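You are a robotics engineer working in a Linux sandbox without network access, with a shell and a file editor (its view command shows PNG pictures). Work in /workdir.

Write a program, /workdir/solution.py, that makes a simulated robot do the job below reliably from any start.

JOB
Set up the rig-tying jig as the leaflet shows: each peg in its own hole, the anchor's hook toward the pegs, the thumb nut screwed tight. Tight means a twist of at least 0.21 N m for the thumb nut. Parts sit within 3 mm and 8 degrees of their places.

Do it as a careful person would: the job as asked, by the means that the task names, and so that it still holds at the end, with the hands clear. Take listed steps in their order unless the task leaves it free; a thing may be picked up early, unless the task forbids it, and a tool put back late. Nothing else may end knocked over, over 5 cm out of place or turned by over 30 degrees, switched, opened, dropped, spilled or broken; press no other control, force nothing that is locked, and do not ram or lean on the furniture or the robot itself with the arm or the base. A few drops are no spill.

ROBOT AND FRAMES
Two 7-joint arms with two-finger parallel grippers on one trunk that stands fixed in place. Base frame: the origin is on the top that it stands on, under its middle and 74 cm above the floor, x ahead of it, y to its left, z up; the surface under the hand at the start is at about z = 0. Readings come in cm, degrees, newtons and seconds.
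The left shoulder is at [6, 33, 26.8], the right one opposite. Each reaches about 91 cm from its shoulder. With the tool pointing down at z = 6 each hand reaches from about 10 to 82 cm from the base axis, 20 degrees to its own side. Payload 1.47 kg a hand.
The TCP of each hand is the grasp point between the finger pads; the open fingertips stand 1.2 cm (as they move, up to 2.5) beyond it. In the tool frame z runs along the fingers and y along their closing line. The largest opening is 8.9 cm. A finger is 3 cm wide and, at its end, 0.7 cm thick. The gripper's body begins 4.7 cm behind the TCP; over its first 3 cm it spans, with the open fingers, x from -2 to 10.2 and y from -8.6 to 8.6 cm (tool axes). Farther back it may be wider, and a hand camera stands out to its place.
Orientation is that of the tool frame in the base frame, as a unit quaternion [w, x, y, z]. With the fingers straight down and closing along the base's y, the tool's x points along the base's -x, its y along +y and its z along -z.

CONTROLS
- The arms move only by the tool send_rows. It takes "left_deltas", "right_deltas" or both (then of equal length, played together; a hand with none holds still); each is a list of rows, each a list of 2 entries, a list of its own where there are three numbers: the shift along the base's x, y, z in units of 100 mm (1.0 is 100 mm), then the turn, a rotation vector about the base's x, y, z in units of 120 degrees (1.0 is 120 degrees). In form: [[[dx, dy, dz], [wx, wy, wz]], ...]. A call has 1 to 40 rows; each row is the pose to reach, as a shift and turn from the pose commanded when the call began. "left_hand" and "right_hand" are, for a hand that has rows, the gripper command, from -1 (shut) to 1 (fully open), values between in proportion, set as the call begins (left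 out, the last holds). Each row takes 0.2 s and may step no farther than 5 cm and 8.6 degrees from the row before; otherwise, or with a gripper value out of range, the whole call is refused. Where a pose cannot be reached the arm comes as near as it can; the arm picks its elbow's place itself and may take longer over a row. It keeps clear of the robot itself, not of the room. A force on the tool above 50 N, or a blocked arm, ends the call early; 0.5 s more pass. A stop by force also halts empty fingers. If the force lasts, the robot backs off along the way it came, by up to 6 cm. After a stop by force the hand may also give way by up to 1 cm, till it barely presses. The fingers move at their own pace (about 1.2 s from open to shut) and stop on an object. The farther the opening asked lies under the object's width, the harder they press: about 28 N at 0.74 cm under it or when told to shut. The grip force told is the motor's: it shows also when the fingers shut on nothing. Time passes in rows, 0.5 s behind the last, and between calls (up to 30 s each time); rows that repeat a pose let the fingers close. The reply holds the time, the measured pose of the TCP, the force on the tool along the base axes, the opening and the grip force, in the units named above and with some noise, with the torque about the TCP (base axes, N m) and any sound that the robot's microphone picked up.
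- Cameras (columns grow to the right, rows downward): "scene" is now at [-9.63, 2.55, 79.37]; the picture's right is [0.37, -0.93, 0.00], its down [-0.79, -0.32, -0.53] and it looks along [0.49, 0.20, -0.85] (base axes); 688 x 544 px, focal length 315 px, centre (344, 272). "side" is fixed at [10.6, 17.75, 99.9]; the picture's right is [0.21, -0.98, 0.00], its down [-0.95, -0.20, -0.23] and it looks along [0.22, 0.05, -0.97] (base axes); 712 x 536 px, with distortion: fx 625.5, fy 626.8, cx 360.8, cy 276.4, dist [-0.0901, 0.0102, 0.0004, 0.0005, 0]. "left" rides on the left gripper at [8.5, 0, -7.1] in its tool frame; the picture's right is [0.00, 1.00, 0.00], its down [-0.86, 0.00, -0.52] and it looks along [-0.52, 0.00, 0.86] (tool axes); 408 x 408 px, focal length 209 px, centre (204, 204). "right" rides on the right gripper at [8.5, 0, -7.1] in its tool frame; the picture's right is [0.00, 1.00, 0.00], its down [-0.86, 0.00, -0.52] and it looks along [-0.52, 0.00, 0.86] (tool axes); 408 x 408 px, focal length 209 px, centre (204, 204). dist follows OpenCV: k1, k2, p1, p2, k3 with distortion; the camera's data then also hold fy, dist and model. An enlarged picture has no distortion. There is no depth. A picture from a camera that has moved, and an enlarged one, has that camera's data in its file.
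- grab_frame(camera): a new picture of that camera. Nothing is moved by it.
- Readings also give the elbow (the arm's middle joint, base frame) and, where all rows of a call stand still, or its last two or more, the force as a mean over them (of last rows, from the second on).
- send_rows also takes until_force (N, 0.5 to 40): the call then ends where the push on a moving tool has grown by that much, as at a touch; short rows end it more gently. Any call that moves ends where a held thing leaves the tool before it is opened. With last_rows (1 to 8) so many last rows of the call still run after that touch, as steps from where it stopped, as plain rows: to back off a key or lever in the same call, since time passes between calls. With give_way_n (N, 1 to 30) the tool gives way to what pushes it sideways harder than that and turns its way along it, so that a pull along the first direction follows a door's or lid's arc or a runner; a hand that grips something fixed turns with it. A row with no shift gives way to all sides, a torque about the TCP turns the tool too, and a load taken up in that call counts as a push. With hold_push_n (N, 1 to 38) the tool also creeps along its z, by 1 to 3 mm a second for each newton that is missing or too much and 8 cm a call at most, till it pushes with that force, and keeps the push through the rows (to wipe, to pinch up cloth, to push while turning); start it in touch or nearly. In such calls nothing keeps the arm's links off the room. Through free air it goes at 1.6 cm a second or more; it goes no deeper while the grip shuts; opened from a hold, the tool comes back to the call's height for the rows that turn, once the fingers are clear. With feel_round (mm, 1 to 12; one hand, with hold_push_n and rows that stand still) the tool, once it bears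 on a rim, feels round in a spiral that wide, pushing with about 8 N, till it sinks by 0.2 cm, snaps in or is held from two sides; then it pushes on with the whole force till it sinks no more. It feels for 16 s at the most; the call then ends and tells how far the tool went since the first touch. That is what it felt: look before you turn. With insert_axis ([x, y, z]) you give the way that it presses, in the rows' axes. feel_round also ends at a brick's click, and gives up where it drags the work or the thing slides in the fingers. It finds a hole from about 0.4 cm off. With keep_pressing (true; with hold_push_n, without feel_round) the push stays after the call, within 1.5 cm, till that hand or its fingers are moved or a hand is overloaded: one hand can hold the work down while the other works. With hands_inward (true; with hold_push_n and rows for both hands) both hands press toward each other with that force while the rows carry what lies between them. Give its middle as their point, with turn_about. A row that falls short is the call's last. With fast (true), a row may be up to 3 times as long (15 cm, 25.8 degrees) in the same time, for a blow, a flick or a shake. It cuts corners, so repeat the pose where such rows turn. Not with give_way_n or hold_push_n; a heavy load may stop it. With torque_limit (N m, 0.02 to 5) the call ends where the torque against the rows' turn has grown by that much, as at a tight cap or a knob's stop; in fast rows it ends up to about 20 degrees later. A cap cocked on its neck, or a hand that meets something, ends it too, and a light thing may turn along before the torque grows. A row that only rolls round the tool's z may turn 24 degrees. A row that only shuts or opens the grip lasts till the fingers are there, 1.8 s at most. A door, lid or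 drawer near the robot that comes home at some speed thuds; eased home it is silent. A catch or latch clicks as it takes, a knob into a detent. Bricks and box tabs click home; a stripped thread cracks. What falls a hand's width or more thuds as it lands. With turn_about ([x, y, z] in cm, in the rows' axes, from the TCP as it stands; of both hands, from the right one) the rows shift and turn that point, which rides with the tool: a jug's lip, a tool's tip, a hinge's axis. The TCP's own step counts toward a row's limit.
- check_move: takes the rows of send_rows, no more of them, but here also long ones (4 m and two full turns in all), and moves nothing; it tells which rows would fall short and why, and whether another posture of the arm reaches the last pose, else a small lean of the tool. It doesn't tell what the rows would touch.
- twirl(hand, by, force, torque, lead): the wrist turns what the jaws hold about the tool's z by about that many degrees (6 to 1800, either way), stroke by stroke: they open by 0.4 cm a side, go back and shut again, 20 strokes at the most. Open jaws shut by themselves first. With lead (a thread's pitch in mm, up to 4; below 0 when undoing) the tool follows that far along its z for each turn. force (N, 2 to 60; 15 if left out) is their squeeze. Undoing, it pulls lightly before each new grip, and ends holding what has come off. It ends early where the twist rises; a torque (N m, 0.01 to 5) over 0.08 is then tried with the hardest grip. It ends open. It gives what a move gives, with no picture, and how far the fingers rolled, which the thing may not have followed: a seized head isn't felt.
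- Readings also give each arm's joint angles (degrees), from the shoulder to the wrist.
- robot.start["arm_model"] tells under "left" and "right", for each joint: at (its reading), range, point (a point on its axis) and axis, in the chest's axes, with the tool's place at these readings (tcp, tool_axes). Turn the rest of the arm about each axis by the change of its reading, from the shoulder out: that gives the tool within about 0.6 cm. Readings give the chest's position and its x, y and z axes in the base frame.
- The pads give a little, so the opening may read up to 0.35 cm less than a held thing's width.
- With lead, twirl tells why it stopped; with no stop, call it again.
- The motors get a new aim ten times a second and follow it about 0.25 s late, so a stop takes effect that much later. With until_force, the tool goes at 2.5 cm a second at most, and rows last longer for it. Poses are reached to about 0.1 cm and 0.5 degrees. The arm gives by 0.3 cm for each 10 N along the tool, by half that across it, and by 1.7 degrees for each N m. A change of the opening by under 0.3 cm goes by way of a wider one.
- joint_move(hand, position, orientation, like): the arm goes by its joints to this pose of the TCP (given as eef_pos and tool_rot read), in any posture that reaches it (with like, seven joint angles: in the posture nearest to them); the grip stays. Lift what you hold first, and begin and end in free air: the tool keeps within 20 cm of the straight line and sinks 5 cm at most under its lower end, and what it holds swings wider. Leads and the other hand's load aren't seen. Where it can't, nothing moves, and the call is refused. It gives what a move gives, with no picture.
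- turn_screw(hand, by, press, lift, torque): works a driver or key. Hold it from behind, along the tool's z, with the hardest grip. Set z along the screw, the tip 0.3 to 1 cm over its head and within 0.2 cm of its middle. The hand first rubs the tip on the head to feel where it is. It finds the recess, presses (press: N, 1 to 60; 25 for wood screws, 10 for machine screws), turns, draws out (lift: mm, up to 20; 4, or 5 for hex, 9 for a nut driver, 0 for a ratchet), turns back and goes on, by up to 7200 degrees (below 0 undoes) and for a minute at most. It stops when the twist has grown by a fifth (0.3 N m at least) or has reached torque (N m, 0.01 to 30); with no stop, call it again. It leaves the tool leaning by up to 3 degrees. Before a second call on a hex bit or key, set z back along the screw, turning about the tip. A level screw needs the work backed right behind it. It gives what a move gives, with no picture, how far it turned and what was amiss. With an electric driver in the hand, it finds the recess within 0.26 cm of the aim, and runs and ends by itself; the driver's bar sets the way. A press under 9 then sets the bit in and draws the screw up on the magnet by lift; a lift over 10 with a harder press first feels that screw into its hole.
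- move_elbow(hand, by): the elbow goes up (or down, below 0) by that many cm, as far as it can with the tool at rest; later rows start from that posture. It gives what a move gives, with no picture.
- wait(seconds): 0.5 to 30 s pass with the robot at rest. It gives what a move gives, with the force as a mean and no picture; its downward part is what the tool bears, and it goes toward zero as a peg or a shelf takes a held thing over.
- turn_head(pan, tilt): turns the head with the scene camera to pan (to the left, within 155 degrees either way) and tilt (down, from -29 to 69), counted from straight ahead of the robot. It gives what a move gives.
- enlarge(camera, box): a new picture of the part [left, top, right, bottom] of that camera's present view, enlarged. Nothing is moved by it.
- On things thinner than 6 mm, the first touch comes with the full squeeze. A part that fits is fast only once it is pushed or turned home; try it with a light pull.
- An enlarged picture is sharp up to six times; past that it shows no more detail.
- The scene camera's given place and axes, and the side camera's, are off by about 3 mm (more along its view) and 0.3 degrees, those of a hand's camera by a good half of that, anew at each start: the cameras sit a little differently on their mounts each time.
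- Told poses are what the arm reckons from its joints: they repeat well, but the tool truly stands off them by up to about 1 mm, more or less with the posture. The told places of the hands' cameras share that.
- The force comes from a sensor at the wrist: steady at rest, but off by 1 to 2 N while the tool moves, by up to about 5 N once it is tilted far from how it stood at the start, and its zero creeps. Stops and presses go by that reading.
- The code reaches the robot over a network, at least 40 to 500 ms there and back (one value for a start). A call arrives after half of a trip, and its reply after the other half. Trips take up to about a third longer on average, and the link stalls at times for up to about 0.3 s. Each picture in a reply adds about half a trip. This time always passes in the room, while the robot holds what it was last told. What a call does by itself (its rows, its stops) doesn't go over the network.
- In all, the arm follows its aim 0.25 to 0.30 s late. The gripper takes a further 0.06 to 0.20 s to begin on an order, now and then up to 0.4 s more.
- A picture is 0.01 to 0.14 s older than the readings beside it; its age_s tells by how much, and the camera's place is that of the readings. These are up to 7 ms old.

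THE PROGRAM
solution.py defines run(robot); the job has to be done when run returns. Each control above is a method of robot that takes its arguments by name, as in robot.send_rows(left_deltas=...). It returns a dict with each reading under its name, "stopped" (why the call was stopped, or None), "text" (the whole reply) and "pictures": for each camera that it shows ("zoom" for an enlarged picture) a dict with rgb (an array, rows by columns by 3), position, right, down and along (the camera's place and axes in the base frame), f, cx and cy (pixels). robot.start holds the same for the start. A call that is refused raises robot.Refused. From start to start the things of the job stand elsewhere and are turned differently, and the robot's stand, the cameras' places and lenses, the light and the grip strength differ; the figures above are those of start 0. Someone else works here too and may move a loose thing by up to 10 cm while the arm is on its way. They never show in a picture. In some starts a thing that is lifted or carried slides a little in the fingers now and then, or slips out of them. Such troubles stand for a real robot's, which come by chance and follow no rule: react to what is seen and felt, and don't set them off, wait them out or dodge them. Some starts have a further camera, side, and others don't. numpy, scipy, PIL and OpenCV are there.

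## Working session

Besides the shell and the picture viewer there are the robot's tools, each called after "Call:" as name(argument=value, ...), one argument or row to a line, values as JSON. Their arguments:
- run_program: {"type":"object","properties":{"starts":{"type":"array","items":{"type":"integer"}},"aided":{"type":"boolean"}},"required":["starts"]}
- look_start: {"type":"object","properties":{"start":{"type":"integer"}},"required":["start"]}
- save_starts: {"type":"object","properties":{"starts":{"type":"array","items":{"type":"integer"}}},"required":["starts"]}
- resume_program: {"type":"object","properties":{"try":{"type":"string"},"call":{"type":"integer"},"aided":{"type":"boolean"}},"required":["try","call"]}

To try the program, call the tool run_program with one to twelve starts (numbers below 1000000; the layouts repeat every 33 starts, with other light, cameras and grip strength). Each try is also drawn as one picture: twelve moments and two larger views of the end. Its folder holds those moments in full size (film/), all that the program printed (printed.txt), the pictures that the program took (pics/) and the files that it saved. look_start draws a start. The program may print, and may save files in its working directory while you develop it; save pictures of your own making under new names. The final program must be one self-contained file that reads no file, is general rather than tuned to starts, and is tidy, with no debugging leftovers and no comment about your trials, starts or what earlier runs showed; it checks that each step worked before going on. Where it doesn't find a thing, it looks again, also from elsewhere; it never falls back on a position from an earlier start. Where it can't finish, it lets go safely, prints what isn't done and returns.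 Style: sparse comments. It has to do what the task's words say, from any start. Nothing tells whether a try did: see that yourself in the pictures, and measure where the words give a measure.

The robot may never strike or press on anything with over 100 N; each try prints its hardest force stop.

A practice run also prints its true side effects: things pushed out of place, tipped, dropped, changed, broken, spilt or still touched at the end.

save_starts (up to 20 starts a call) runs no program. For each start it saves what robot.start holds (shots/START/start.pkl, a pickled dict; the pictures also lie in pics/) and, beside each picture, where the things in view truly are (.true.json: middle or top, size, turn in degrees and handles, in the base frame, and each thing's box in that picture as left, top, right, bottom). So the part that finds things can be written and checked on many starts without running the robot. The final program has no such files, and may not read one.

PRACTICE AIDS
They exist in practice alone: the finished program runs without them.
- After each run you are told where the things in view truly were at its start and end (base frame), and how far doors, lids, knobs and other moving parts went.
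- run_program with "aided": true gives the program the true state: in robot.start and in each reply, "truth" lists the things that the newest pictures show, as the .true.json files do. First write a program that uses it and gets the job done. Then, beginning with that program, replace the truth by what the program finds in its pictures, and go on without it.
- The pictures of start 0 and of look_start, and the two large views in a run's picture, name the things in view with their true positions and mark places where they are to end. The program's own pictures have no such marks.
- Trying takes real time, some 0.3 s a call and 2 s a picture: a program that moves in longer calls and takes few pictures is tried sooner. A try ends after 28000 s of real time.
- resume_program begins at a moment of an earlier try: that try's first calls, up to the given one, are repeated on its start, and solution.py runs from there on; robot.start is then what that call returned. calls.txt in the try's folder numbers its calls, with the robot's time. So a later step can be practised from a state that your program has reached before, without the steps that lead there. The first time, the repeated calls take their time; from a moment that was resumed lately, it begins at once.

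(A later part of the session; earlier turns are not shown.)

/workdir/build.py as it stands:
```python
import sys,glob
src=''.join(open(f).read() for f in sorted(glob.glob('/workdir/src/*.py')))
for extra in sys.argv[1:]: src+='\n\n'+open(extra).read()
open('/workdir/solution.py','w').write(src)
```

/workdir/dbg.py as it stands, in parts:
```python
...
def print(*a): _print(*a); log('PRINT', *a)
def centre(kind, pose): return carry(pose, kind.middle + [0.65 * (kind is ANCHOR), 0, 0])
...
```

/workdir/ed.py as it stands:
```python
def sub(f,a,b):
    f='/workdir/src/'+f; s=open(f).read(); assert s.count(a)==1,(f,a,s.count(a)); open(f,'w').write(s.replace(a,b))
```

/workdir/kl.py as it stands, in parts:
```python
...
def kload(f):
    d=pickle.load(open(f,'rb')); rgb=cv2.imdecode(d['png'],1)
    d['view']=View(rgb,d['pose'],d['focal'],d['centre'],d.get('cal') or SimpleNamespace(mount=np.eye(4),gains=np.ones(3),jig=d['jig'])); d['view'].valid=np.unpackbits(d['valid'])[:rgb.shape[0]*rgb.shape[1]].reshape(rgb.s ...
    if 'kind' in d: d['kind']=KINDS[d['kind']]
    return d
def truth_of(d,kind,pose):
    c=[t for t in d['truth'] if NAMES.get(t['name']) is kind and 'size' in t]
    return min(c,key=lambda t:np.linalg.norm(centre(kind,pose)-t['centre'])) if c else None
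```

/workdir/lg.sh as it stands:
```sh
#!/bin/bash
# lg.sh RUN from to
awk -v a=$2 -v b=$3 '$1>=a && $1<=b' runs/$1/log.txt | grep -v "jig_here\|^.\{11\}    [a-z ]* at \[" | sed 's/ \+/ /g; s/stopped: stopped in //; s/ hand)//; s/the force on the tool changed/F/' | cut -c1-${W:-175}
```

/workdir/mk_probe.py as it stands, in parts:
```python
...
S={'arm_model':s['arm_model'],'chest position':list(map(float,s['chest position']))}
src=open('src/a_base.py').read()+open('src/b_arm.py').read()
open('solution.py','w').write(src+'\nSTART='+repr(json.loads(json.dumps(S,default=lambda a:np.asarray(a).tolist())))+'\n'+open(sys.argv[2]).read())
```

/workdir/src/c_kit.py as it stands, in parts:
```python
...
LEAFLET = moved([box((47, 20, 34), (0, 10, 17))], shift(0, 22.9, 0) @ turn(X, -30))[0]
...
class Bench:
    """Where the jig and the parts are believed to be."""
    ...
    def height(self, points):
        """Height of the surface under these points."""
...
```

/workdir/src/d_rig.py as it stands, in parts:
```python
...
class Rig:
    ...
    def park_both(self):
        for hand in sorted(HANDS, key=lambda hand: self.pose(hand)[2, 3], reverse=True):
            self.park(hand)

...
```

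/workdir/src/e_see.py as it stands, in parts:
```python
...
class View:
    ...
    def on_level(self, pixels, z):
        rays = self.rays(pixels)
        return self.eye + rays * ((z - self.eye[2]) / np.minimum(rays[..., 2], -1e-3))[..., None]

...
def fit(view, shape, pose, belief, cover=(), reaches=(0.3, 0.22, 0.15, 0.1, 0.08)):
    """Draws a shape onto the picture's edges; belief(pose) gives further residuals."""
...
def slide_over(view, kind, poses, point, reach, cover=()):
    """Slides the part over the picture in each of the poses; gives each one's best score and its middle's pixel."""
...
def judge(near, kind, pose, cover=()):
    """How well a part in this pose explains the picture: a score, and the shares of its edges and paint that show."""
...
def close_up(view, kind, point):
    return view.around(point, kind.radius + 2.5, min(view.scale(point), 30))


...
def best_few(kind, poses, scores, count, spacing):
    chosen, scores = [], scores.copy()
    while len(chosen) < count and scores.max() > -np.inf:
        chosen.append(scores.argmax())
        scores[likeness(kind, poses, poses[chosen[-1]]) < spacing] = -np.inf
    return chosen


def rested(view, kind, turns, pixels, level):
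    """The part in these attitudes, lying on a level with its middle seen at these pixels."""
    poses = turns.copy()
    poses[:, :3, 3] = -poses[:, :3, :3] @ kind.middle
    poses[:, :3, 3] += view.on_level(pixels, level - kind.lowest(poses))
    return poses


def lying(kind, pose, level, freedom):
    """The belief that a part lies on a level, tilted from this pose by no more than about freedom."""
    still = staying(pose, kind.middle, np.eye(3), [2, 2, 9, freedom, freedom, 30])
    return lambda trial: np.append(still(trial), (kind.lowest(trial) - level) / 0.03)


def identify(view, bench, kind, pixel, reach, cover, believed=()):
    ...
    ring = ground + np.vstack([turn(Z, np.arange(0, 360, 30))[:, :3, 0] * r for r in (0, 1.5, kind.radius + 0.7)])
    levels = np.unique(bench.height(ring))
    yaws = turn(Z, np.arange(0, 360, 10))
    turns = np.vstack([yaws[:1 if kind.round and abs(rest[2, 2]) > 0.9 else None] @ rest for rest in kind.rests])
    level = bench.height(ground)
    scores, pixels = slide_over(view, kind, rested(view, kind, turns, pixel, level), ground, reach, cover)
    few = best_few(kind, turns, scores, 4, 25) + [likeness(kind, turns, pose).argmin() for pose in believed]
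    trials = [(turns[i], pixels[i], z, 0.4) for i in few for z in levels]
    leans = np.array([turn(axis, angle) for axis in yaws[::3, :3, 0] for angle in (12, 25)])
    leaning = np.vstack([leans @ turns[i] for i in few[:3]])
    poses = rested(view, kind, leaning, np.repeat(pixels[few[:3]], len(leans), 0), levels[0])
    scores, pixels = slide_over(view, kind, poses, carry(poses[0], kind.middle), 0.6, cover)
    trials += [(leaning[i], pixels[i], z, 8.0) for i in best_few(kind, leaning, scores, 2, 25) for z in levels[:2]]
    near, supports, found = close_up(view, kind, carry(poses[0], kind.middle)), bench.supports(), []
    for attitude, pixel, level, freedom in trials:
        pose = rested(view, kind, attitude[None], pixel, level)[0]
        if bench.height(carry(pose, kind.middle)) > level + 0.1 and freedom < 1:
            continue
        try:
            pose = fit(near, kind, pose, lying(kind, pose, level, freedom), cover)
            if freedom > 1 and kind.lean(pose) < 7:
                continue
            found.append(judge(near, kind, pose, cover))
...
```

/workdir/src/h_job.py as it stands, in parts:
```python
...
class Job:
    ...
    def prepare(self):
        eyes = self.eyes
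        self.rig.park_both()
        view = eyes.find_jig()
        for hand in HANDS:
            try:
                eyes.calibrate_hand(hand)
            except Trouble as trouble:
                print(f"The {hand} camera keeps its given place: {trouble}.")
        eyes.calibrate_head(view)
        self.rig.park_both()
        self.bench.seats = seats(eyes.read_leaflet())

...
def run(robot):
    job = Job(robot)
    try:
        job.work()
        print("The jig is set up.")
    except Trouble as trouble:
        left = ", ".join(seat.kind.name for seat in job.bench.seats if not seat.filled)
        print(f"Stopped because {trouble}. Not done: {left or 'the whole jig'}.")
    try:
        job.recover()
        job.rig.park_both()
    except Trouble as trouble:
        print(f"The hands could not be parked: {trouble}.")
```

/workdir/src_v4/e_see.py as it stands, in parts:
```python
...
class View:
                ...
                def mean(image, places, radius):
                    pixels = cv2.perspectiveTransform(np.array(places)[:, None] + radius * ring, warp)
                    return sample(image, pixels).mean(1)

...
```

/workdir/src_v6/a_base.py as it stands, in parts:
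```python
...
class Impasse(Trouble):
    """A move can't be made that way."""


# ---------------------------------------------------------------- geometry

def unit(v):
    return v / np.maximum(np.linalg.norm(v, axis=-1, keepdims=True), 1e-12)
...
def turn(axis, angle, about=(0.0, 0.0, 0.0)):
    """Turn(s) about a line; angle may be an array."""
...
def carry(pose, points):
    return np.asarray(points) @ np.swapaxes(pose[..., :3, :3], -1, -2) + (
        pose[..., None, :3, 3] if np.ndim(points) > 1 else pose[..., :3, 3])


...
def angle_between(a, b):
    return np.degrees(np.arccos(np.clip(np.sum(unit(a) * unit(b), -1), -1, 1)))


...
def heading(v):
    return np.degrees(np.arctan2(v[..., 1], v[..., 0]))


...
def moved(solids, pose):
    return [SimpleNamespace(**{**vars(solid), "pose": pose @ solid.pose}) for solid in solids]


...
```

```bash
cd /workdir && W=150 ./lg.sh 030_start109 165 230 | head -70; cat dbg.py | head -120
```

```text
 168 424 closed anchor moved [-0.09 -0.03 -0. ] [0.2 0.3 0.5] at [49.33 2.44 3.34] tilt 0 yaw -7 ERR [ 0.23 -0.16 -0.06] (tilt 1 yaw -7.0) sc 9.9 e 0.
 170 427 in_hand anchor moved [-0. -0. 0.05] [ 0. -0. 0.] at [49.34 2.43 11.89] tilt 0 yaw -7 ERR [ 0.14 -0.17 -0.11] (tilt 1 yaw -7.0) sc 8.5 e 0.75 
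 170 427 taken, opening 2.0 force 20.7
 172 430 PRINT CHAOS drop anchor at [45. 3. 10.] tilt 36
 174 434 PRINT Trying again: dropped on purpose.
 176 435 spot 5.7s #24 eye [44.32 2.67 24.81] missing []
 176 435 FILL anchor 2
 176 435 plan 1s anchor None
 176 435 plan 3s anchor stopover None
 176 435 plan 3s anchor stopover SLACK None
 180 457 refresh anchor at [55.72 -5.01 1.82] tilt 80 yaw 14 ERR [ 3.12 -11.81 -1.28] (tilt 142 yaw 179.0) sc 3.7 e 0.55 p 0.26 #25
 181 457 spot 3.1s #26 eye [56.17 -2.73 21.6 ] missing ['anchor']
 181 457 PRINT Trying again: the anchor is not where it was.
 181 457 FILL anchor 3
 191 472 spot 13.3s #27 eye [-9.46 -0.2 79.34] missing []
 195 496 spot 4.9s #28 eye [25.55 12.33 25.44] missing []
 199 509 spot 6.3s #29 eye [25.49 2.29 25.43] missing []
 207 532 spot 3.2s #30 eye [22.36 54.09 25.98] missing []
 216 552 spot 2.7s #31 eye [ 27.71 -46.41 25.43] missing []
 216 552 plan 1s anchor right cost 3.1 tilt 11 w 2.0/3.6 aside 0.00 gc 0.0 gap 8.9 tcp [50.46 6.38 5.76]
 221 564 refresh anchor at [53.21 6.29 1.74] tilt 42 yaw -3 ERR [ 0.61 -0.51 -1.36] (tilt 142 yaw 179.0) sc 4.1 e 0.59 p 0.34 #32
 222 564 spot 8.7s #33 eye [57.57 9.47 22.37] missing []
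 222 564 PRINT Trying again: the anchor is not where it was.
 222 564 FILL anchor 4
 222 564 plan 1s anchor None
 222 564 plan 2s anchor stopover right cost 9.8 tilt 37 w 3.3/4.9 aside 1.00 gc 3.9 gap 9.6 tcp [36.92 4.56 6.47]
 225 580 refresh anchor at [40.99 -3.77 2.37] tilt 94 yaw -97 ERR [-11.61 -10.57 -0.73] (tilt 142 yaw 179.0) sc -0.3 e 0.29 p 0.44 #34
 226 580 spot 12.1s #35 eye [35.49 15.58 14.5 ] missing ['anchor']
 226 580 PRINT Trying again: the anchor is not where it was.
 226 580 FILL anchor 5
import time, pickle, traceback
np.set_printoptions(precision=2, suppress=True, linewidth=170)
NAMES = {'hook anchor': ANCHOR, 'line guide': GUIDE, 'felt pad': FELT, 'brake disc': DISC, 'leader spool': SPOOL, 'thumb nut': NUT, 'red peg': PEGS['red'], 'blue peg': PEGS['blue'], 'yellow peg': PEGS['yellow']}
D = SimpleNamespace(log=None, rig=None, n=0, calls=0, truth=[], job=None)
def log(*a):
    if D.log is None: D.log = open('log.txt', 'w')
    D.log.write('%4d %5.0f ' % (D.calls, D.rig.now['t'] if D.rig else 0) + ' '.join(str(x) for x in a) + '\n'); D.log.flush()
_print = print
def print(*a): _print(*a); log('PRINT', *a)
def centre(kind, pose): return carry(pose, kind.middle + [0.65 * (kind is ANCHOR), 0, 0])
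def err(kind, pose):
    c = [t for t in D.truth if NAMES.get(t['name']) is kind and 'size' in t]
    own = 'at %s tilt %.0f yaw %.0f' % (centre(kind, pose), angle_between(pose[:3, 2], Z), heading(pose[:3, 0]))
    if not c: return own
    t = min(c, key=lambda t: np.linalg.norm(centre(kind, pose) - t['centre']))
    return own + ' ERR %s (tilt %s yaw %s)' % (centre(kind, pose) - t['centre'], t['tilt'], t['yaw'])
def snap(tag, view, kind, pose, cover=()):
    D.n += 1
    try:
        reach = kind.radius + 1.2
        v = view.around(carry(pose, kind.middle), reach, 120 / reach); im = (255 * (v.rgb / 255.) ** .75).astype('u1')
        _, p, n, l = kind.outline(pose, v, cover)
        for q in p[l > 0.02]: cv2.circle(im, (int(q[0] * 8), int(q[1] * 8)), 5, (0, 255, 255), -1, cv2.LINE_AA, 3)
        cv2.imwrite('s%03d_%s.jpg' % (D.n, tag), im[..., ::-1])
    except Exception as e: log('snapfail', e)
    return '#%d' % D.n
def keep(tag, view, **more):
    pickle.dump(dict(png=cv2.imencode('.jpg', view.rgb, [cv2.IMWRITE_JPEG_QUALITY, 97])[1], pose=view.pose, focal=view.focal, centre=view.centre, valid=np.packbits(view.valid), cal=view.calibration, jig=D.job.bench.jig, truth=D.truth, **more), open('k%03d_%s.pkl' % (D.n, tag), 'wb'))
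def sc(s): return 'sc %.1f e %.2f p %.2f' % (s.score, s.edges, s.paint)
_call = Rig.call
def call(self, name, **a):
    D.rig = self; D.calls += 1
    try: r = _call(self, name, **a)
    except Trouble as e:
        log('TROUBLE in', name, e)
        if name == 'joint_move':
            h = a['hand']; q = np.array(a['like']); log('   from', self.joints(h).round(), self.pose(h)[:3, 3].round(), 'to', q.round(), np.round(a['position']), 'gaps', self.gaps(h, np.linspace(self.joints(h), q, 5))[:, 0].round(1), 'open', self.opening(h))
        raise
    D.text = r.get('text', '')
    if name == 'joint_move' and np.abs(self.joints(a['hand']) - a['like']).max() > 15: log('DEVIATES', self.joints(a['hand']).round(), np.round(a['like']))
    for l in D.text.split('\n'):
        if 'thud' in l or 'crack' in l: log('SOUND', l)
    if r.get('truth') and 'pictures' in r and r['pictures']: D.truth = r['truth']
    opts = {k: v for k, v in a.items() if k in ('until_force', 'hold_push_n', 'by')}
    if r.get('stopped') or 'hold_push_n' in a or name == 'twirl':
        h = a.get('hand') or ('left' if 'left_deltas' in a else 'right')
        log('  ', name, opts, 'stopped:', str(r.get('stopped'))[:60], 'pos', np.array(r.get(h + '_eef_pos')), 'F', np.array(r.get(h + '_ft_force')), [l for l in r['text'].split('\n') if l.startswith(('fingers rolled', 'sound', 'felt', 'since', 'heard', 'twist'))])
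        if name == 'twirl' or 'hold_push_n' in a: open('texts.txt', 'a').write(r['text'] + '\n\n')
    return r
Rig.call = call
def hook(owner, name, after):
    old = getattr(owner, name) if owner else globals()[name]
    def new(*a, **k):
        t0 = time.process_time(); r = old(*a, **k); D.dt = time.process_time() - t0; after(r, *a, **k); return r
    setattr(owner, name, new) if owner else globals().__setitem__(name, new)
def a_identify(r, view, bench, kind, pixel, reach, cover, believed=()):
    if reach < 2: log('  refresh', kind.name, err(kind, r.pose), sc(r), snap('ref', view, kind, r.pose, cover)); keep('ref', view, kind=kind.name, pixel=pixel, cover=cover)
hook(None, 'identify', a_identify)
def a_in_hand(r, view, kind, tool, grip, cover, lifted):
    g = inverse(tool) @ r.pose
    log('  in_hand' if lifted else '  closed', kind.name, 'moved', carry(g, kind.middle) - carry(grip, kind.middle), turn_between(grip, g).round(1), err(kind, r.pose), sc(r), snap('hand', view, kind, r.pose, cover)); keep('hand', view, kind=kind.name, tool=tool, grip=grip, cover=cover, lifted=lifted)
hook(None, 'in_hand', a_in_hand)
hook(Eyes, 'look', lambda r, self, *a: setattr(D, 'view', r))
def a_check(r, self, hand, seat):
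    cover = self.fingers(hand)
    log('  check', seat.kind.name, 'home', r.home, 'lift %.2f' % (r.pose[2, 3] - (D.jig @ seat.pose)[2, 3]), err(seat.kind, r.pose), sc(r), snap('seat', D.view, seat.kind, r.pose, cover)); keep("seat", D.view, kind=seat.kind.name, seat=seat.pose, cover=cover, own=self.jig_for(hand), here=D.jig)
hook(Eyes, 'check_seat', a_check)
def a_jig(r, self, hand, point, cover):
    D.jig = r; p = carry(inverse(self.jig_for(hand)), point); D.n += 1
    cover = cover + [solid for part in self.bench.fitted() for solid in moved(part.kind.solids, part.pose)]
    log("   jig_here", carry(r, p) - point, '%.2f' % match(D.view, JIG, r, .1, cover).share, 'same' * (r is self.jig_for(hand)), '#%d' % D.n); keep('jig', D.view, own=self.jig_for(hand), cover=cover, point=point, here=r)
hook(Eyes, 'jig_here', a_jig)
hook(Eyes, 'calibrate_hand', lambda r, self, hand: log('cal', hand, self.calibrations[hand].mount[:3, 3], self.calibrations[hand].gains, "jig", self.jig_for(hand)[:3, 3], "%.2f" % heading(self.jig_for(hand)[:3, 0])))
def a_spot(r, self, view, cover=()):
    D.n += 1; log('spot %.1fs #%d' % (D.dt, D.n), 'eye', view.eye, 'missing', [k.name for k in {s.kind for s in self.bench.seats} if self.bench.missing(k) > 0]); keep('spot', view, cover=cover)
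    for p in self.bench.loose:
        if not hasattr(p, 'told'): p.told = 1; log('   ', p.kind.name, err(p.kind, p.pose), sc(p))
hook(Eyes, 'spot', a_spot)
def a_pick(r, self, part, goal, slack=0):
    g = r and self.rig.robot_gap(r.hand, self.rig.arms[r.hand].body(r.joints), self.rig.parked[other_hand(r.hand)])
    log(' plan %.0fs' % D.dt, part.kind.name, 'stopover' * (not goal.seat), 'SLACK' * bool(slack), r and '%s cost %.1f tilt %.0f w %.1f/%.1f aside %.2f gc %.1f gap %.1f tcp %s' % (r.hand, r.cost, tilt_of(r.tool), r.grip.width, r.grip.opening, r.grip.aside, r.grip.cost, g, r.tool[:3, 3]))
hook(Planner, 'picking', a_pick)
hook(Planner, 'pushing', lambda r, self, part: log(' DRAG %.0fs' % D.dt, r and (r.hand, r.way, r.tool[:3, 3], tilt_of(r.tool))))
hook(Rig, 'can_slide', lambda r, self, hand, pose, *f: r or log(' CANT SLIDE', hand, pose[:3, 3], self.joints(hand), self.gaps(hand, self.joints(hand)), D.text[:200]))
hook(Job, 'take', lambda r, self, part, plan: log('  taken, opening', self.rig.opening(plan.hand), 'force', self.rig.now[plan.hand + '_finger_force']))
hook(Job, 'insert', lambda r, self, seat: log('  inserted lift %.2f' % (self.held_pose()[2, 3] - seat.pose[2, 3])))
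_slide = Rig.slide
def slide(self, hand, pose, step=2.0, **o):
    before = self.pose(hand); r = _slide(self, hand, pose, step, **o)
    open('slides.txt', 'a').write('%s step %.2f %s way %s miss %s %s\n' % (hand, step, o, pose[:3, 3] - before[:3, 3], self.pose(hand)[:3, 3] - pose[:3, 3], turn_between(pose, self.pose(hand)))); return r
Rig.slide = slide
_fill = Job.fill
def fill(self, seat, attempt): log('FILL', seat.kind.name, attempt); return _fill(self, seat, attempt)
Job.fill = fill
_init = Job.__init__
def init(self, robot): D.job = self; _init(self, robot)
Job.__init__ = init
_run = run
def run(robot):
    try: _run(robot)
    except Exception: log(traceback.format_exc()); raise
    log('END')
```

```bash
cd /workdir && cat t_id1.py kl.py sm.py; ls runs/030_start109/k*_ref.pkl | head -30; grep "refresh anchor" runs/030_start109/log.txt | sed 's/ \+/ /g' | cut -c1-150
```

```text
import sys,os
exec(open('/workdir/kl.py').read())
_j=judge
def judge(near,kind,pose,cover=()):
    r=_j(near,kind,pose,cover); t=truth_of(d,kind,pose)
    if r.score>float(os.environ.get("MIN",6.6)): print('    tilt %.0f yaw %.0f sc %.1f e %.2f p %.2f'%(angle_between(pose[:3,2],Z),heading(pose[:3,2]),r.score,r.edges,r.paint),centre(kind,pose)-t['centre'])
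    return r
for f in sys.argv[1:]:
    d=kload('/workdir/runs/'+f+'_ref.pkl'); b=Bench(); b.jig=d['jig']; k=d['kind']
    r=identify(d['view'],b,k,d['pixel'],1.5,d['cover']); t=truth_of(d,k,r.pose)
    print(f,k.name,'tilt %.0f yaw %.0f'%(angle_between(r.pose[:3,2],Z),heading(r.pose[:3,2])),'sc %.1f e %.2f p %.2f'%(r.score,r.edges,r.paint),'ERR',centre(k,r.pose)-t['centre'],t['tilt'],t['yaw'],d['view'].eye)
import pickle
exec(open('/workdir/vt.py').read())
KINDS={k.name:k for k in NAMES.values()}
def kload(f):
    d=pickle.load(open(f,'rb')); rgb=cv2.imdecode(d['png'],1)
    d['view']=View(rgb,d['pose'],d['focal'],d['centre'],d.get('cal') or SimpleNamespace(mount=np.eye(4),gains=np.ones(3),jig=d['jig'])); d['view'].valid=np.unpackbits(d['valid'])[:rgb.shape[0]*rgb.shape[1]].reshape(rgb.shape[:2]); d['n']=int(f.split('/')[-1][1:4])
    if 'kind' in d: d['kind']=KINDS[d['kind']]
    return d
def truth_of(d,kind,pose):
    c=[t for t in d['truth'] if NAMES.get(t['name']) is kind and 'size' in t]
    return min(c,key=lambda t:np.linalg.norm(centre(kind,pose)-t['centre'])) if c else None
import sys,glob,cv2,ds
run=glob.glob(f'/workdir/runs/{sys.argv[1]}*')[0]; ims=[];L=[]
for a in sys.argv[2:]:
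    lo,_,hi=a.partition('-')
    for n in range(int(lo),int(hi or lo)+1):
        for f in glob.glob(f'{run}/s{n:03d}_*.jpg'): ims.append(cv2.imread(f)[...,::-1]); L.append(f.split('/')[-1][1:-4])
ds.mont(ims,min(6,len(ims)),240,'v/a.png',L)
runs/030_start109/k010_ref.pkl
runs/030_start109/k021_ref.pkl
runs/030_start109/k025_ref.pkl
runs/030_start109/k032_ref.pkl
runs/030_start109/k034_ref.pkl
runs/030_start109/k041_ref.pkl
runs/030_start109/k052_ref.pkl
runs/030_start109/k063_ref.pkl
runs/030_start109/k078_ref.pkl
runs/030_start109/k096_ref.pkl
runs/030_start109/k114_ref.pkl
runs/030_start109/k116_ref.pkl
runs/030_start109/k118_ref.pkl
runs/030_start109/k119_ref.pkl
runs/030_start109/k146_ref.pkl
runs/030_start109/k184_ref.pkl
runs/030_start109/k195_ref.pkl
runs/030_start109/k197_ref.pkl
runs/030_start109/k199_ref.pkl
runs/030_start109/k201_ref.pkl
 103 259 refresh anchor at [51.92 21.01 2.04] tilt 25 yaw -86 ERR [ 2.82 18.41 -1.36] (tilt 0 yaw -6.0) sc 4.0 e 0.55 p -0.07 #10
 163 414 refresh anchor at [49.24 2.49 3.34] tilt 0 yaw -7 ERR [ 0.14 -0.11 -0.06] (tilt 0 yaw -6.0) sc 11.3 e 0.84 p 0.63 #21
 180 457 refresh anchor at [55.72 -5.01 1.82] tilt 80 yaw 14 ERR [ 3.12 -11.81 -1.28] (tilt 142 yaw 179.0) sc 3.7 e 0.55 p 0.26 #25
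 221 564 refresh anchor at [53.21 6.29 1.74] tilt 42 yaw -3 ERR [ 0.61 -0.51 -1.36] (tilt 142 yaw 179.0) sc 4.1 e 0.59 p 0.34 #32
 225 580 refresh anchor at [40.99 -3.77 2.37] tilt 94 yaw -97 ERR [-11.61 -10.57 -0.73] (tilt 142 yaw 179.0) sc -0.3 e 0.29 p 0.44 #34
 265 696 refresh anchor at [23.5 28.41 4.59] tilt 28 yaw -95 ERR [-29.1 21.61 1.49] (tilt 142 yaw 179.0) sc 0.6 e 0.39 p -0.06 #41
 325 853 refresh anchor at [ 54.54 -14.4 1.83] tilt 86 yaw -20 ERR [ 1.94 -21.2 -1.27] (tilt 142 yaw 179.0) sc 3.2 e 0.45 p 0.34 #52
 384 1000 refresh anchor at [49.62 31.75 1.15] tilt 65 yaw -75 ERR [-2.98 24.95 -1.95] (tilt 142 yaw 179.0) sc 0.5 e 0.40 p 0.25 #63
 459 1222 refresh anchor at [54.18 2.31 1.23] tilt 71 yaw 132 ERR [ 1.58 -4.49 -1.87] (tilt 142 yaw 179.0) sc 2.5 e 0.53 p 0.28 #78
 546 1485 refresh anchor at [52.43 -2.37 2.21] tilt 171 yaw -82 ERR [-0.17 -9.17 -0.89] (tilt 142 yaw 179.0) sc 2.1 e 0.42 p -0.01 #96
 634 1768 refresh anchor at [54.09 -0.99 2.65] tilt 48 yaw -92 ERR [ 1.49 -7.79 -0.45] (tilt 142 yaw 179.0) sc 2.6 e 0.51 p 0.38 #114
 640 1788 refresh anchor at [54.63 8.13 1.18] tilt 77 yaw -88 ERR [ 2.03 1.33 -1.92] (tilt 142 yaw 179.0) sc 3.7 e 0.50 p 0.56 #116
 645 1808 refresh anchor at [53.94 16.94 1.16] tilt 58 yaw 90 ERR [ 1.34 10.14 -1.94] (tilt 142 yaw 179.0) sc 4.8 e 0.53 p 0.39 #118
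 658 1849 refresh anchor at [54.97 15.64 2.14] tilt 0 yaw 90 ERR [ 2.37 8.84 -0.96] (tilt 142 yaw 179.0) sc 0.8 e 0.34 p 0.41 #119
 791 2238 refresh anchor at [54. 20.39 2.14] tilt 180 yaw -99 ERR [ 1.4 13.59 -0.96] (tilt 142 yaw 179.0) sc 2.4 e 0.39 p 0.56 #146
 987 2793 refresh anchor at [51.32 19.56 3.45] tilt 167 yaw -88 ERR [-1.28 12.76 0.35] (tilt 142 yaw 179.0) sc 4.4 e 0.52 p -0.06 #184
1045 2938 refresh anchor at [52.11 29.08 2.26] tilt 91 yaw -29 ERR [-0.49 22.28 -0.84] (tilt 142 yaw 179.0) sc 0.6 e 0.39 p -0.12 #195
1049 2960 refresh anchor at [54.46 22.88 2.27] tilt 13 yaw -15 ERR [ 1.86 16.08 -0.83] (tilt 142 yaw 179.0) sc 2.4 e 0.43 p 0.40 #197
1055 2984 refresh anchor at [54.19 3.06 2.25] tilt 168 yaw -84 ERR [ 1.59 -3.74 -0.85] (tilt 142 yaw 179.0) sc 3.6 e 0.47 p 0.46 #199
1060 3005 refresh anchor at [56.7 10.7 2.14] tilt 0 yaw -81 ERR [ 4.1 3.9 -0.96] (tilt 142 yaw 179.0) sc 0.2 e 0.30 p 0.43 #201
```

```bash
cd /workdir && python sm.py 030_start109 10 21 25 32 52 78 96 114 116 118 119 146
```

```text
(no output)
```

View /workdir/v/a.png

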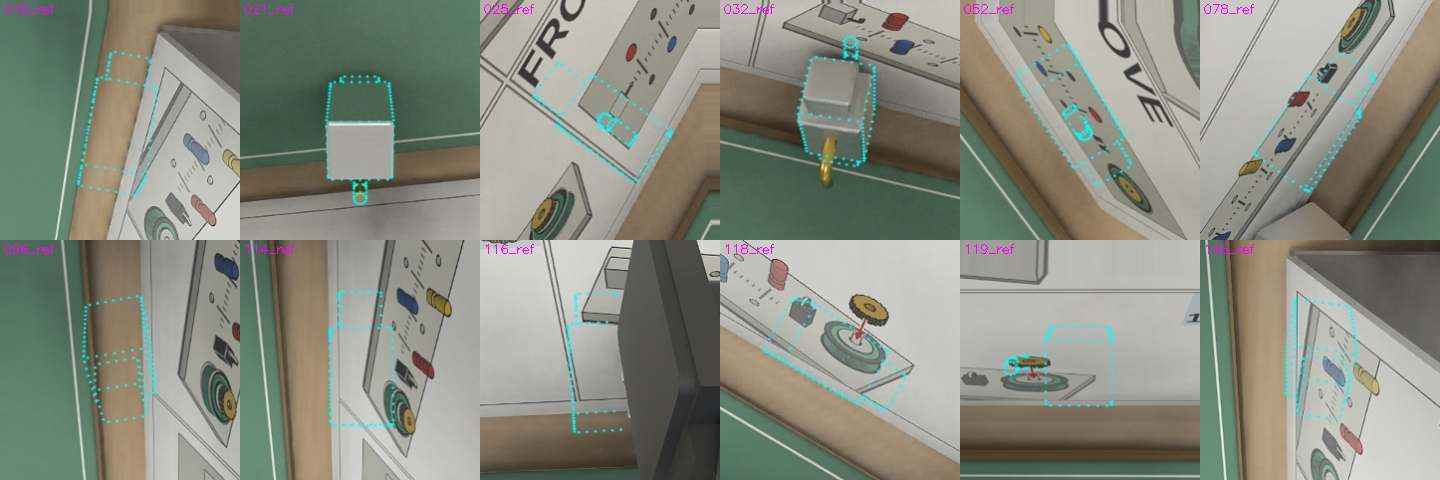

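```bash
cd /workdir && cat vt.py | head -20; cp -r src src_v7; MIN=4 python t_id1.py 030_start109/k032; PYTHONPATH=. python - <<'E'
from ed import sub
sub('e_see.py', "for angle in (12, 25)])", "for angle in (12, 25, 39)])")
E
python build.py dbg.py; MIN=4 python t_id1.py 030_start109/k032
```

```text
import os; os.environ['OPENBLAS_NUM_THREADS']='1'
import time,glob
exec(''.join(open(f).read() for f in sorted(glob.glob('/workdir/src/*.py'))))
import ds
np.set_printoptions(precision=2,suppress=True,linewidth=170)
NAMES={'hook anchor':ANCHOR,'line guide':GUIDE,'felt pad':FELT,'brake disc':DISC,'leader spool':SPOOL,'thumb nut':NUT,'red peg':PEGS['red'],'blue peg':PEGS['blue'],'yellow peg':PEGS['yellow']}
def centre(kind,pose): return carry(pose,kind.middle+[0.65*(kind is ANCHOR),0,0])
def draw(view,shape,pose,cover=(),point=None,reach=None,px=240):
    if reach is None: reach=shape.radius+.8; point=carry(pose,shape.middle)
    v=view.around(point,reach,px/2/reach); im=(255*(v.rgb/255.)**.75).astype('u1')
    _,p,n,l=shape.outline(pose,v,cover)
    for q in p[l>0.02]: cv2.circle(im,(int(q[0]*8),int(q[1]*8)),5,(0,255,255),-1,cv2.LINE_AA,3)
    return im
def mosaic(d):
    T=[o['pic'] for o in d['shots'] if o['tag']=='tile']; base=View.of([o['pic'] for o in d['shots'] if o['tag']=='scene'][-1]); z=5
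    big=View(np.zeros((544*z,688*z,3),'u1'),base.pose,base.focal*z,(base.centre+.5)*z-.5,np.zeros((544*z,688*z),'u1'))
    for p in T:
        v=View.of(p); W=big.lens@big.pose[:3,:3].T@v.pose[:3,:3]@inverse(v.lens)
        m=cv2.warpPerspective(v.valid,W,tuple(big.size),flags=0); big.rgb[m>0]=cv2.warpPerspective(v.rgb,W,tuple(big.size),borderMode=1)[m>0]; big.valid|=m
    x,y,w,h=cv2.boundingRect(big.valid)
    tilt 42 yaw 25 sc 5.3 e 0.59 p 0.34 [ 0.61 -0.51 -1.37]
030_start109/k032 anchor tilt 42 yaw 25 sc 4.1 e 0.59 p 0.34 ERR [ 0.61 -0.51 -1.37] 142 179.0 [57.57  9.47 22.38]
    tilt 42 yaw 25 sc 5.3 e 0.59 p 0.34 [ 0.61 -0.51 -1.37]
030_start109/k032 anchor tilt 42 yaw 25 sc 4.1 e 0.59 p 0.34 ERR [ 0.61 -0.51 -1.37] 142 179.0 [57.57  9.47 22.38]
```

```bash
cd /workdir && cp src_v7/e_see.py src/e_see.py && cat > t_any.py <<'E'
import sys,os,time
exec(open('/workdir/kl.py').read())
def tumbled(view, bench, kind, pixel, cover):
    steps = np.arange(10, 360, 20)
    turns = np.array([turn(Z, yaw) @ turn(Y, tilt) @ turn(Z, roll) for yaw in steps for tilt in steps[:9] for roll in steps[:1 if kind.round else 18 // len(kind.twins)]])
    ground = view.on_level(pixel, kind.height / 2 + bench.height(view.on_level(pixel, 2.0)))
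    ring = ground + np.vstack([turn(Z, np.arange(0, 360, 30))[:, :3, 0] * r for r in (0, 1.5, kind.radius + 0.7)])
    levels = np.unique(bench.height(ring))
    scores, pixels = slide_over(view, kind, rested(view, kind, turns, pixel, levels.mean()), ground, 1.5, cover)
    near=close_up(view,kind,ground); found=[]
    for i in best_few(kind, turns, scores, 6, 25):
        for level in levels:
            pose = rested(view, kind, turns[i][None], pixels[i], level)[0]
            try: found.append(judge(near, kind, fit(near, kind, pose, lying(kind, pose, level, 8), cover), cover))
            except Trouble: pass
    return max(found,key=lambda s:s.score)
for f in sys.argv[1:]:
    d=kload('/workdir/runs/'+f+'_ref.pkl'); b=Bench(); b.jig=d['jig']; k=d['kind']; t0=time.time()
    r=tumbled(d['view'],b,k,d['pixel'],d['cover']); t=truth_of(d,k,r.pose)
    print(f,k.name,'%.1fs'%(time.time()-t0),'tilt %.0f yaw %.0f'%(angle_between(r.pose[:3,2],Z),heading(r.pose[:3,2])),'sc %.1f e %.2f p %.2f'%(r.score,r.edges,r.paint),'ERR',centre(k,r.pose)-t['centre'],t['tilt'],t['yaw'])
E
/usr/bin/time -v python t_any.py $(for n in 010 021 025 032 034 052 078 096 114 116 118; do echo 030_start109/k$n; done) 2>&1 | grep "anchor\|Maximum res\|Error"
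```

```text
(no output)
```

```bash
cd /workdir && python t_any.py $(for n in 010 021 025 032 034 052 078 096 114 116 118; do echo 030_start109/k$n; done) 2>&1 | tail -20
```

```text
030_start109/k010 anchor 2.8s tilt 170 yaw 35 sc 2.3 e 0.42 p 0.04 ERR [ 2.43 18.04  0.08] 0 -6.0
030_start109/k021 anchor 2.8s tilt 4 yaw -28 sc 6.4 e 0.56 p 0.57 ERR [ 0.05  0.03 -0.05] 0 -6.0
030_start109/k025 anchor 2.5s tilt 106 yaw -7 sc 4.2 e 0.57 p 0.14 ERR [  3.59 -10.17  -1.1 ] 142 179.0
030_start109/k032 anchor 2.6s tilt 48 yaw 15 sc 6.0 e 0.51 p 0.50 ERR [-0.73 -0.34 -0.62] 142 179.0
030_start109/k034 anchor 2.7s tilt 9 yaw -134 sc 0.7 e 0.41 p -0.34 ERR [-14.97  -8.11   0.28] 142 179.0
030_start109/k052 anchor 2.7s tilt 151 yaw 124 sc 3.5 e 0.44 p 0.48 ERR [  2.06 -21.56  -0.85] 142 179.0
030_start109/k078 anchor 2.6s tilt 69 yaw 89 sc 1.5 e 0.45 p 0.21 ERR [ 2.   -4.53 -1.85] 142 179.0
030_start109/k096 anchor 2.7s tilt 151 yaw 93 sc 4.4 e 0.50 p -0.06 ERR [-0.31 -7.37 -1.  ] 142 179.0
030_start109/k114 anchor 2.8s tilt 149 yaw 92 sc 5.5 e 0.51 p 0.45 ERR [ 1.43 -5.73 -0.96] 142 179.0
030_start109/k116 anchor 2.7s tilt 152 yaw -179 sc 4.0 e 0.52 p 0.44 ERR [ 2.75  1.46 -0.74] 142 179.0
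030_start109/k118 anchor 2.8s tilt 91 yaw -89 sc 6.1 e 0.60 p 0.36 ERR [ 1.34 10.63 -0.24] 142 179.0
```

```bash
cd /workdir && PYTHONPATH=. python - <<'E'
from ed import sub
sub('e_see.py', """    near, supports, found = close_up(view, kind, carry(poses[0], kind.middle)), bench.supports(), []
""", """    near, found = close_up(view, kind, carry(poses[0], kind.middle)), []
    supports = bench.supports() + moved([LEAFLET], bench.jig)
""")
sub('a_base.py', '''    """A move can't be made that way."""
''', '''    """A move can't be made that way."""


# Besides its own troubles, a step may fail in a fit that has too little to work on.
SNAGS = (Trouble, ValueError, IndexError, cv2.error)
''')
sub('h_job.py', """            except Trouble as trouble:
                print(f"Trying again: {trouble}.")
                with suppress(Trouble):
""", """            except SNAGS as trouble:
                print(f"Trying again: {trouble}.")
                with suppress(*SNAGS):
""")
sub('h_job.py', """        print("The jig is set up.")
    except Trouble as trouble:""", """        print("The jig is set up.")
    except SNAGS as trouble:""")
sub('h_job.py', """        job.rig.park_both()
    except Trouble as trouble:
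        print(f"The hands""", """        job.rig.park_both()
    except SNAGS as trouble:
        print(f"The hands""")
E
MIN=40 python t_id1.py $(for n in 010 021 025 032 034 052 078 096 114 116 118 146 184 199; do echo 030_start109/k$n; done) 2>&1 | tail -20; grep -l "Traceback" runs/*/log.txt | tail -20
```

```text
030_start109/k010 anchor tilt 25 yaw -112 sc 4.3 e 0.56 p -0.07 ERR [ 2.82 18.41 -1.35] 0 -6.0 [48.55 33.6  15.87]
030_start109/k021 anchor tilt 0 yaw 175 sc 9.0 e 0.73 p 0.58 ERR [ 0.15 -0.06 -0.06] 0 -6.0 [39.75  3.6  21.39]
030_start109/k025 anchor tilt 58 yaw -10 sc -0.2 e 0.37 p 0.26 ERR [  3.38 -11.8   -1.94] 142 179.0 [56.17 -2.73 21.6 ]
030_start109/k032 anchor tilt 58 yaw 9 sc 0.2 e 0.44 p 0.26 ERR [ 0.26 -0.09 -0.75] 142 179.0 [57.57  9.47 22.38]
030_start109/k034 anchor tilt 94 yaw -5 sc -0.3 e 0.29 p 0.46 ERR [-11.6  -10.58  -0.74] 142 179.0 [35.49 15.58 14.5 ]
030_start109/k052 anchor tilt 85 yaw 94 sc -0.0 e 0.31 p 0.38 ERR [  2.31 -20.61  -0.05] 142 179.0 [58.74 -6.69 18.68]
030_start109/k078 anchor tilt 58 yaw 90 sc -0.2 e 0.39 p 0.25 ERR [ 2.08 -3.9  -1.94] 142 179.0 [58.05 -3.36 21.91]
030_start109/k096 anchor tilt 171 yaw 120 sc 2.0 e 0.42 p -0.01 ERR [-0.17 -9.15 -0.89] 142 179.0 [53.83  8.41 19.33]
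030_start109/k114 anchor tilt 58 yaw -94 sc 0.0 e 0.29 p 0.45 ERR [ 1.41 -4.8  -0.74] 142 179.0 [53.77 10.57 19.41]
030_start109/k116 anchor tilt 180 yaw -172 sc 0.6 e 0.52 p 0.55 ERR [1.02 1.1  0.24] 142 179.0 [50.77  6.86 25.34]
030_start109/k118 anchor tilt 58 yaw 90 sc 1.1 e 0.56 p 0.40 ERR [ 1.31 10.11 -0.74] 142 179.0 [52.57 14.86 22.1 ]
030_start109/k146 anchor tilt 70 yaw -97 sc 0.1 e 0.29 p 0.54 ERR [ 1.43 16.23 -0.61] 142 179.0 [53.15 32.82 19.51]
030_start109/k184 anchor tilt 167 yaw 58 sc 4.5 e 0.52 p -0.06 ERR [-1.28 12.77  0.35] 142 179.0 [48.6  33.66 15.65]
030_start109/k199 anchor tilt 82 yaw -84 sc 0.4 e 0.36 p 0.44 ERR [ 1.51 -2.96 -0.38] 142 179.0 [53.83 11.39 19.7 ]
```

```bash
cd /workdir && python build.py && python lint.py; python build.py dbg.py
```

```text
unused def run
attrs never read {None}
2065 lines; >120: 0 max 120
```

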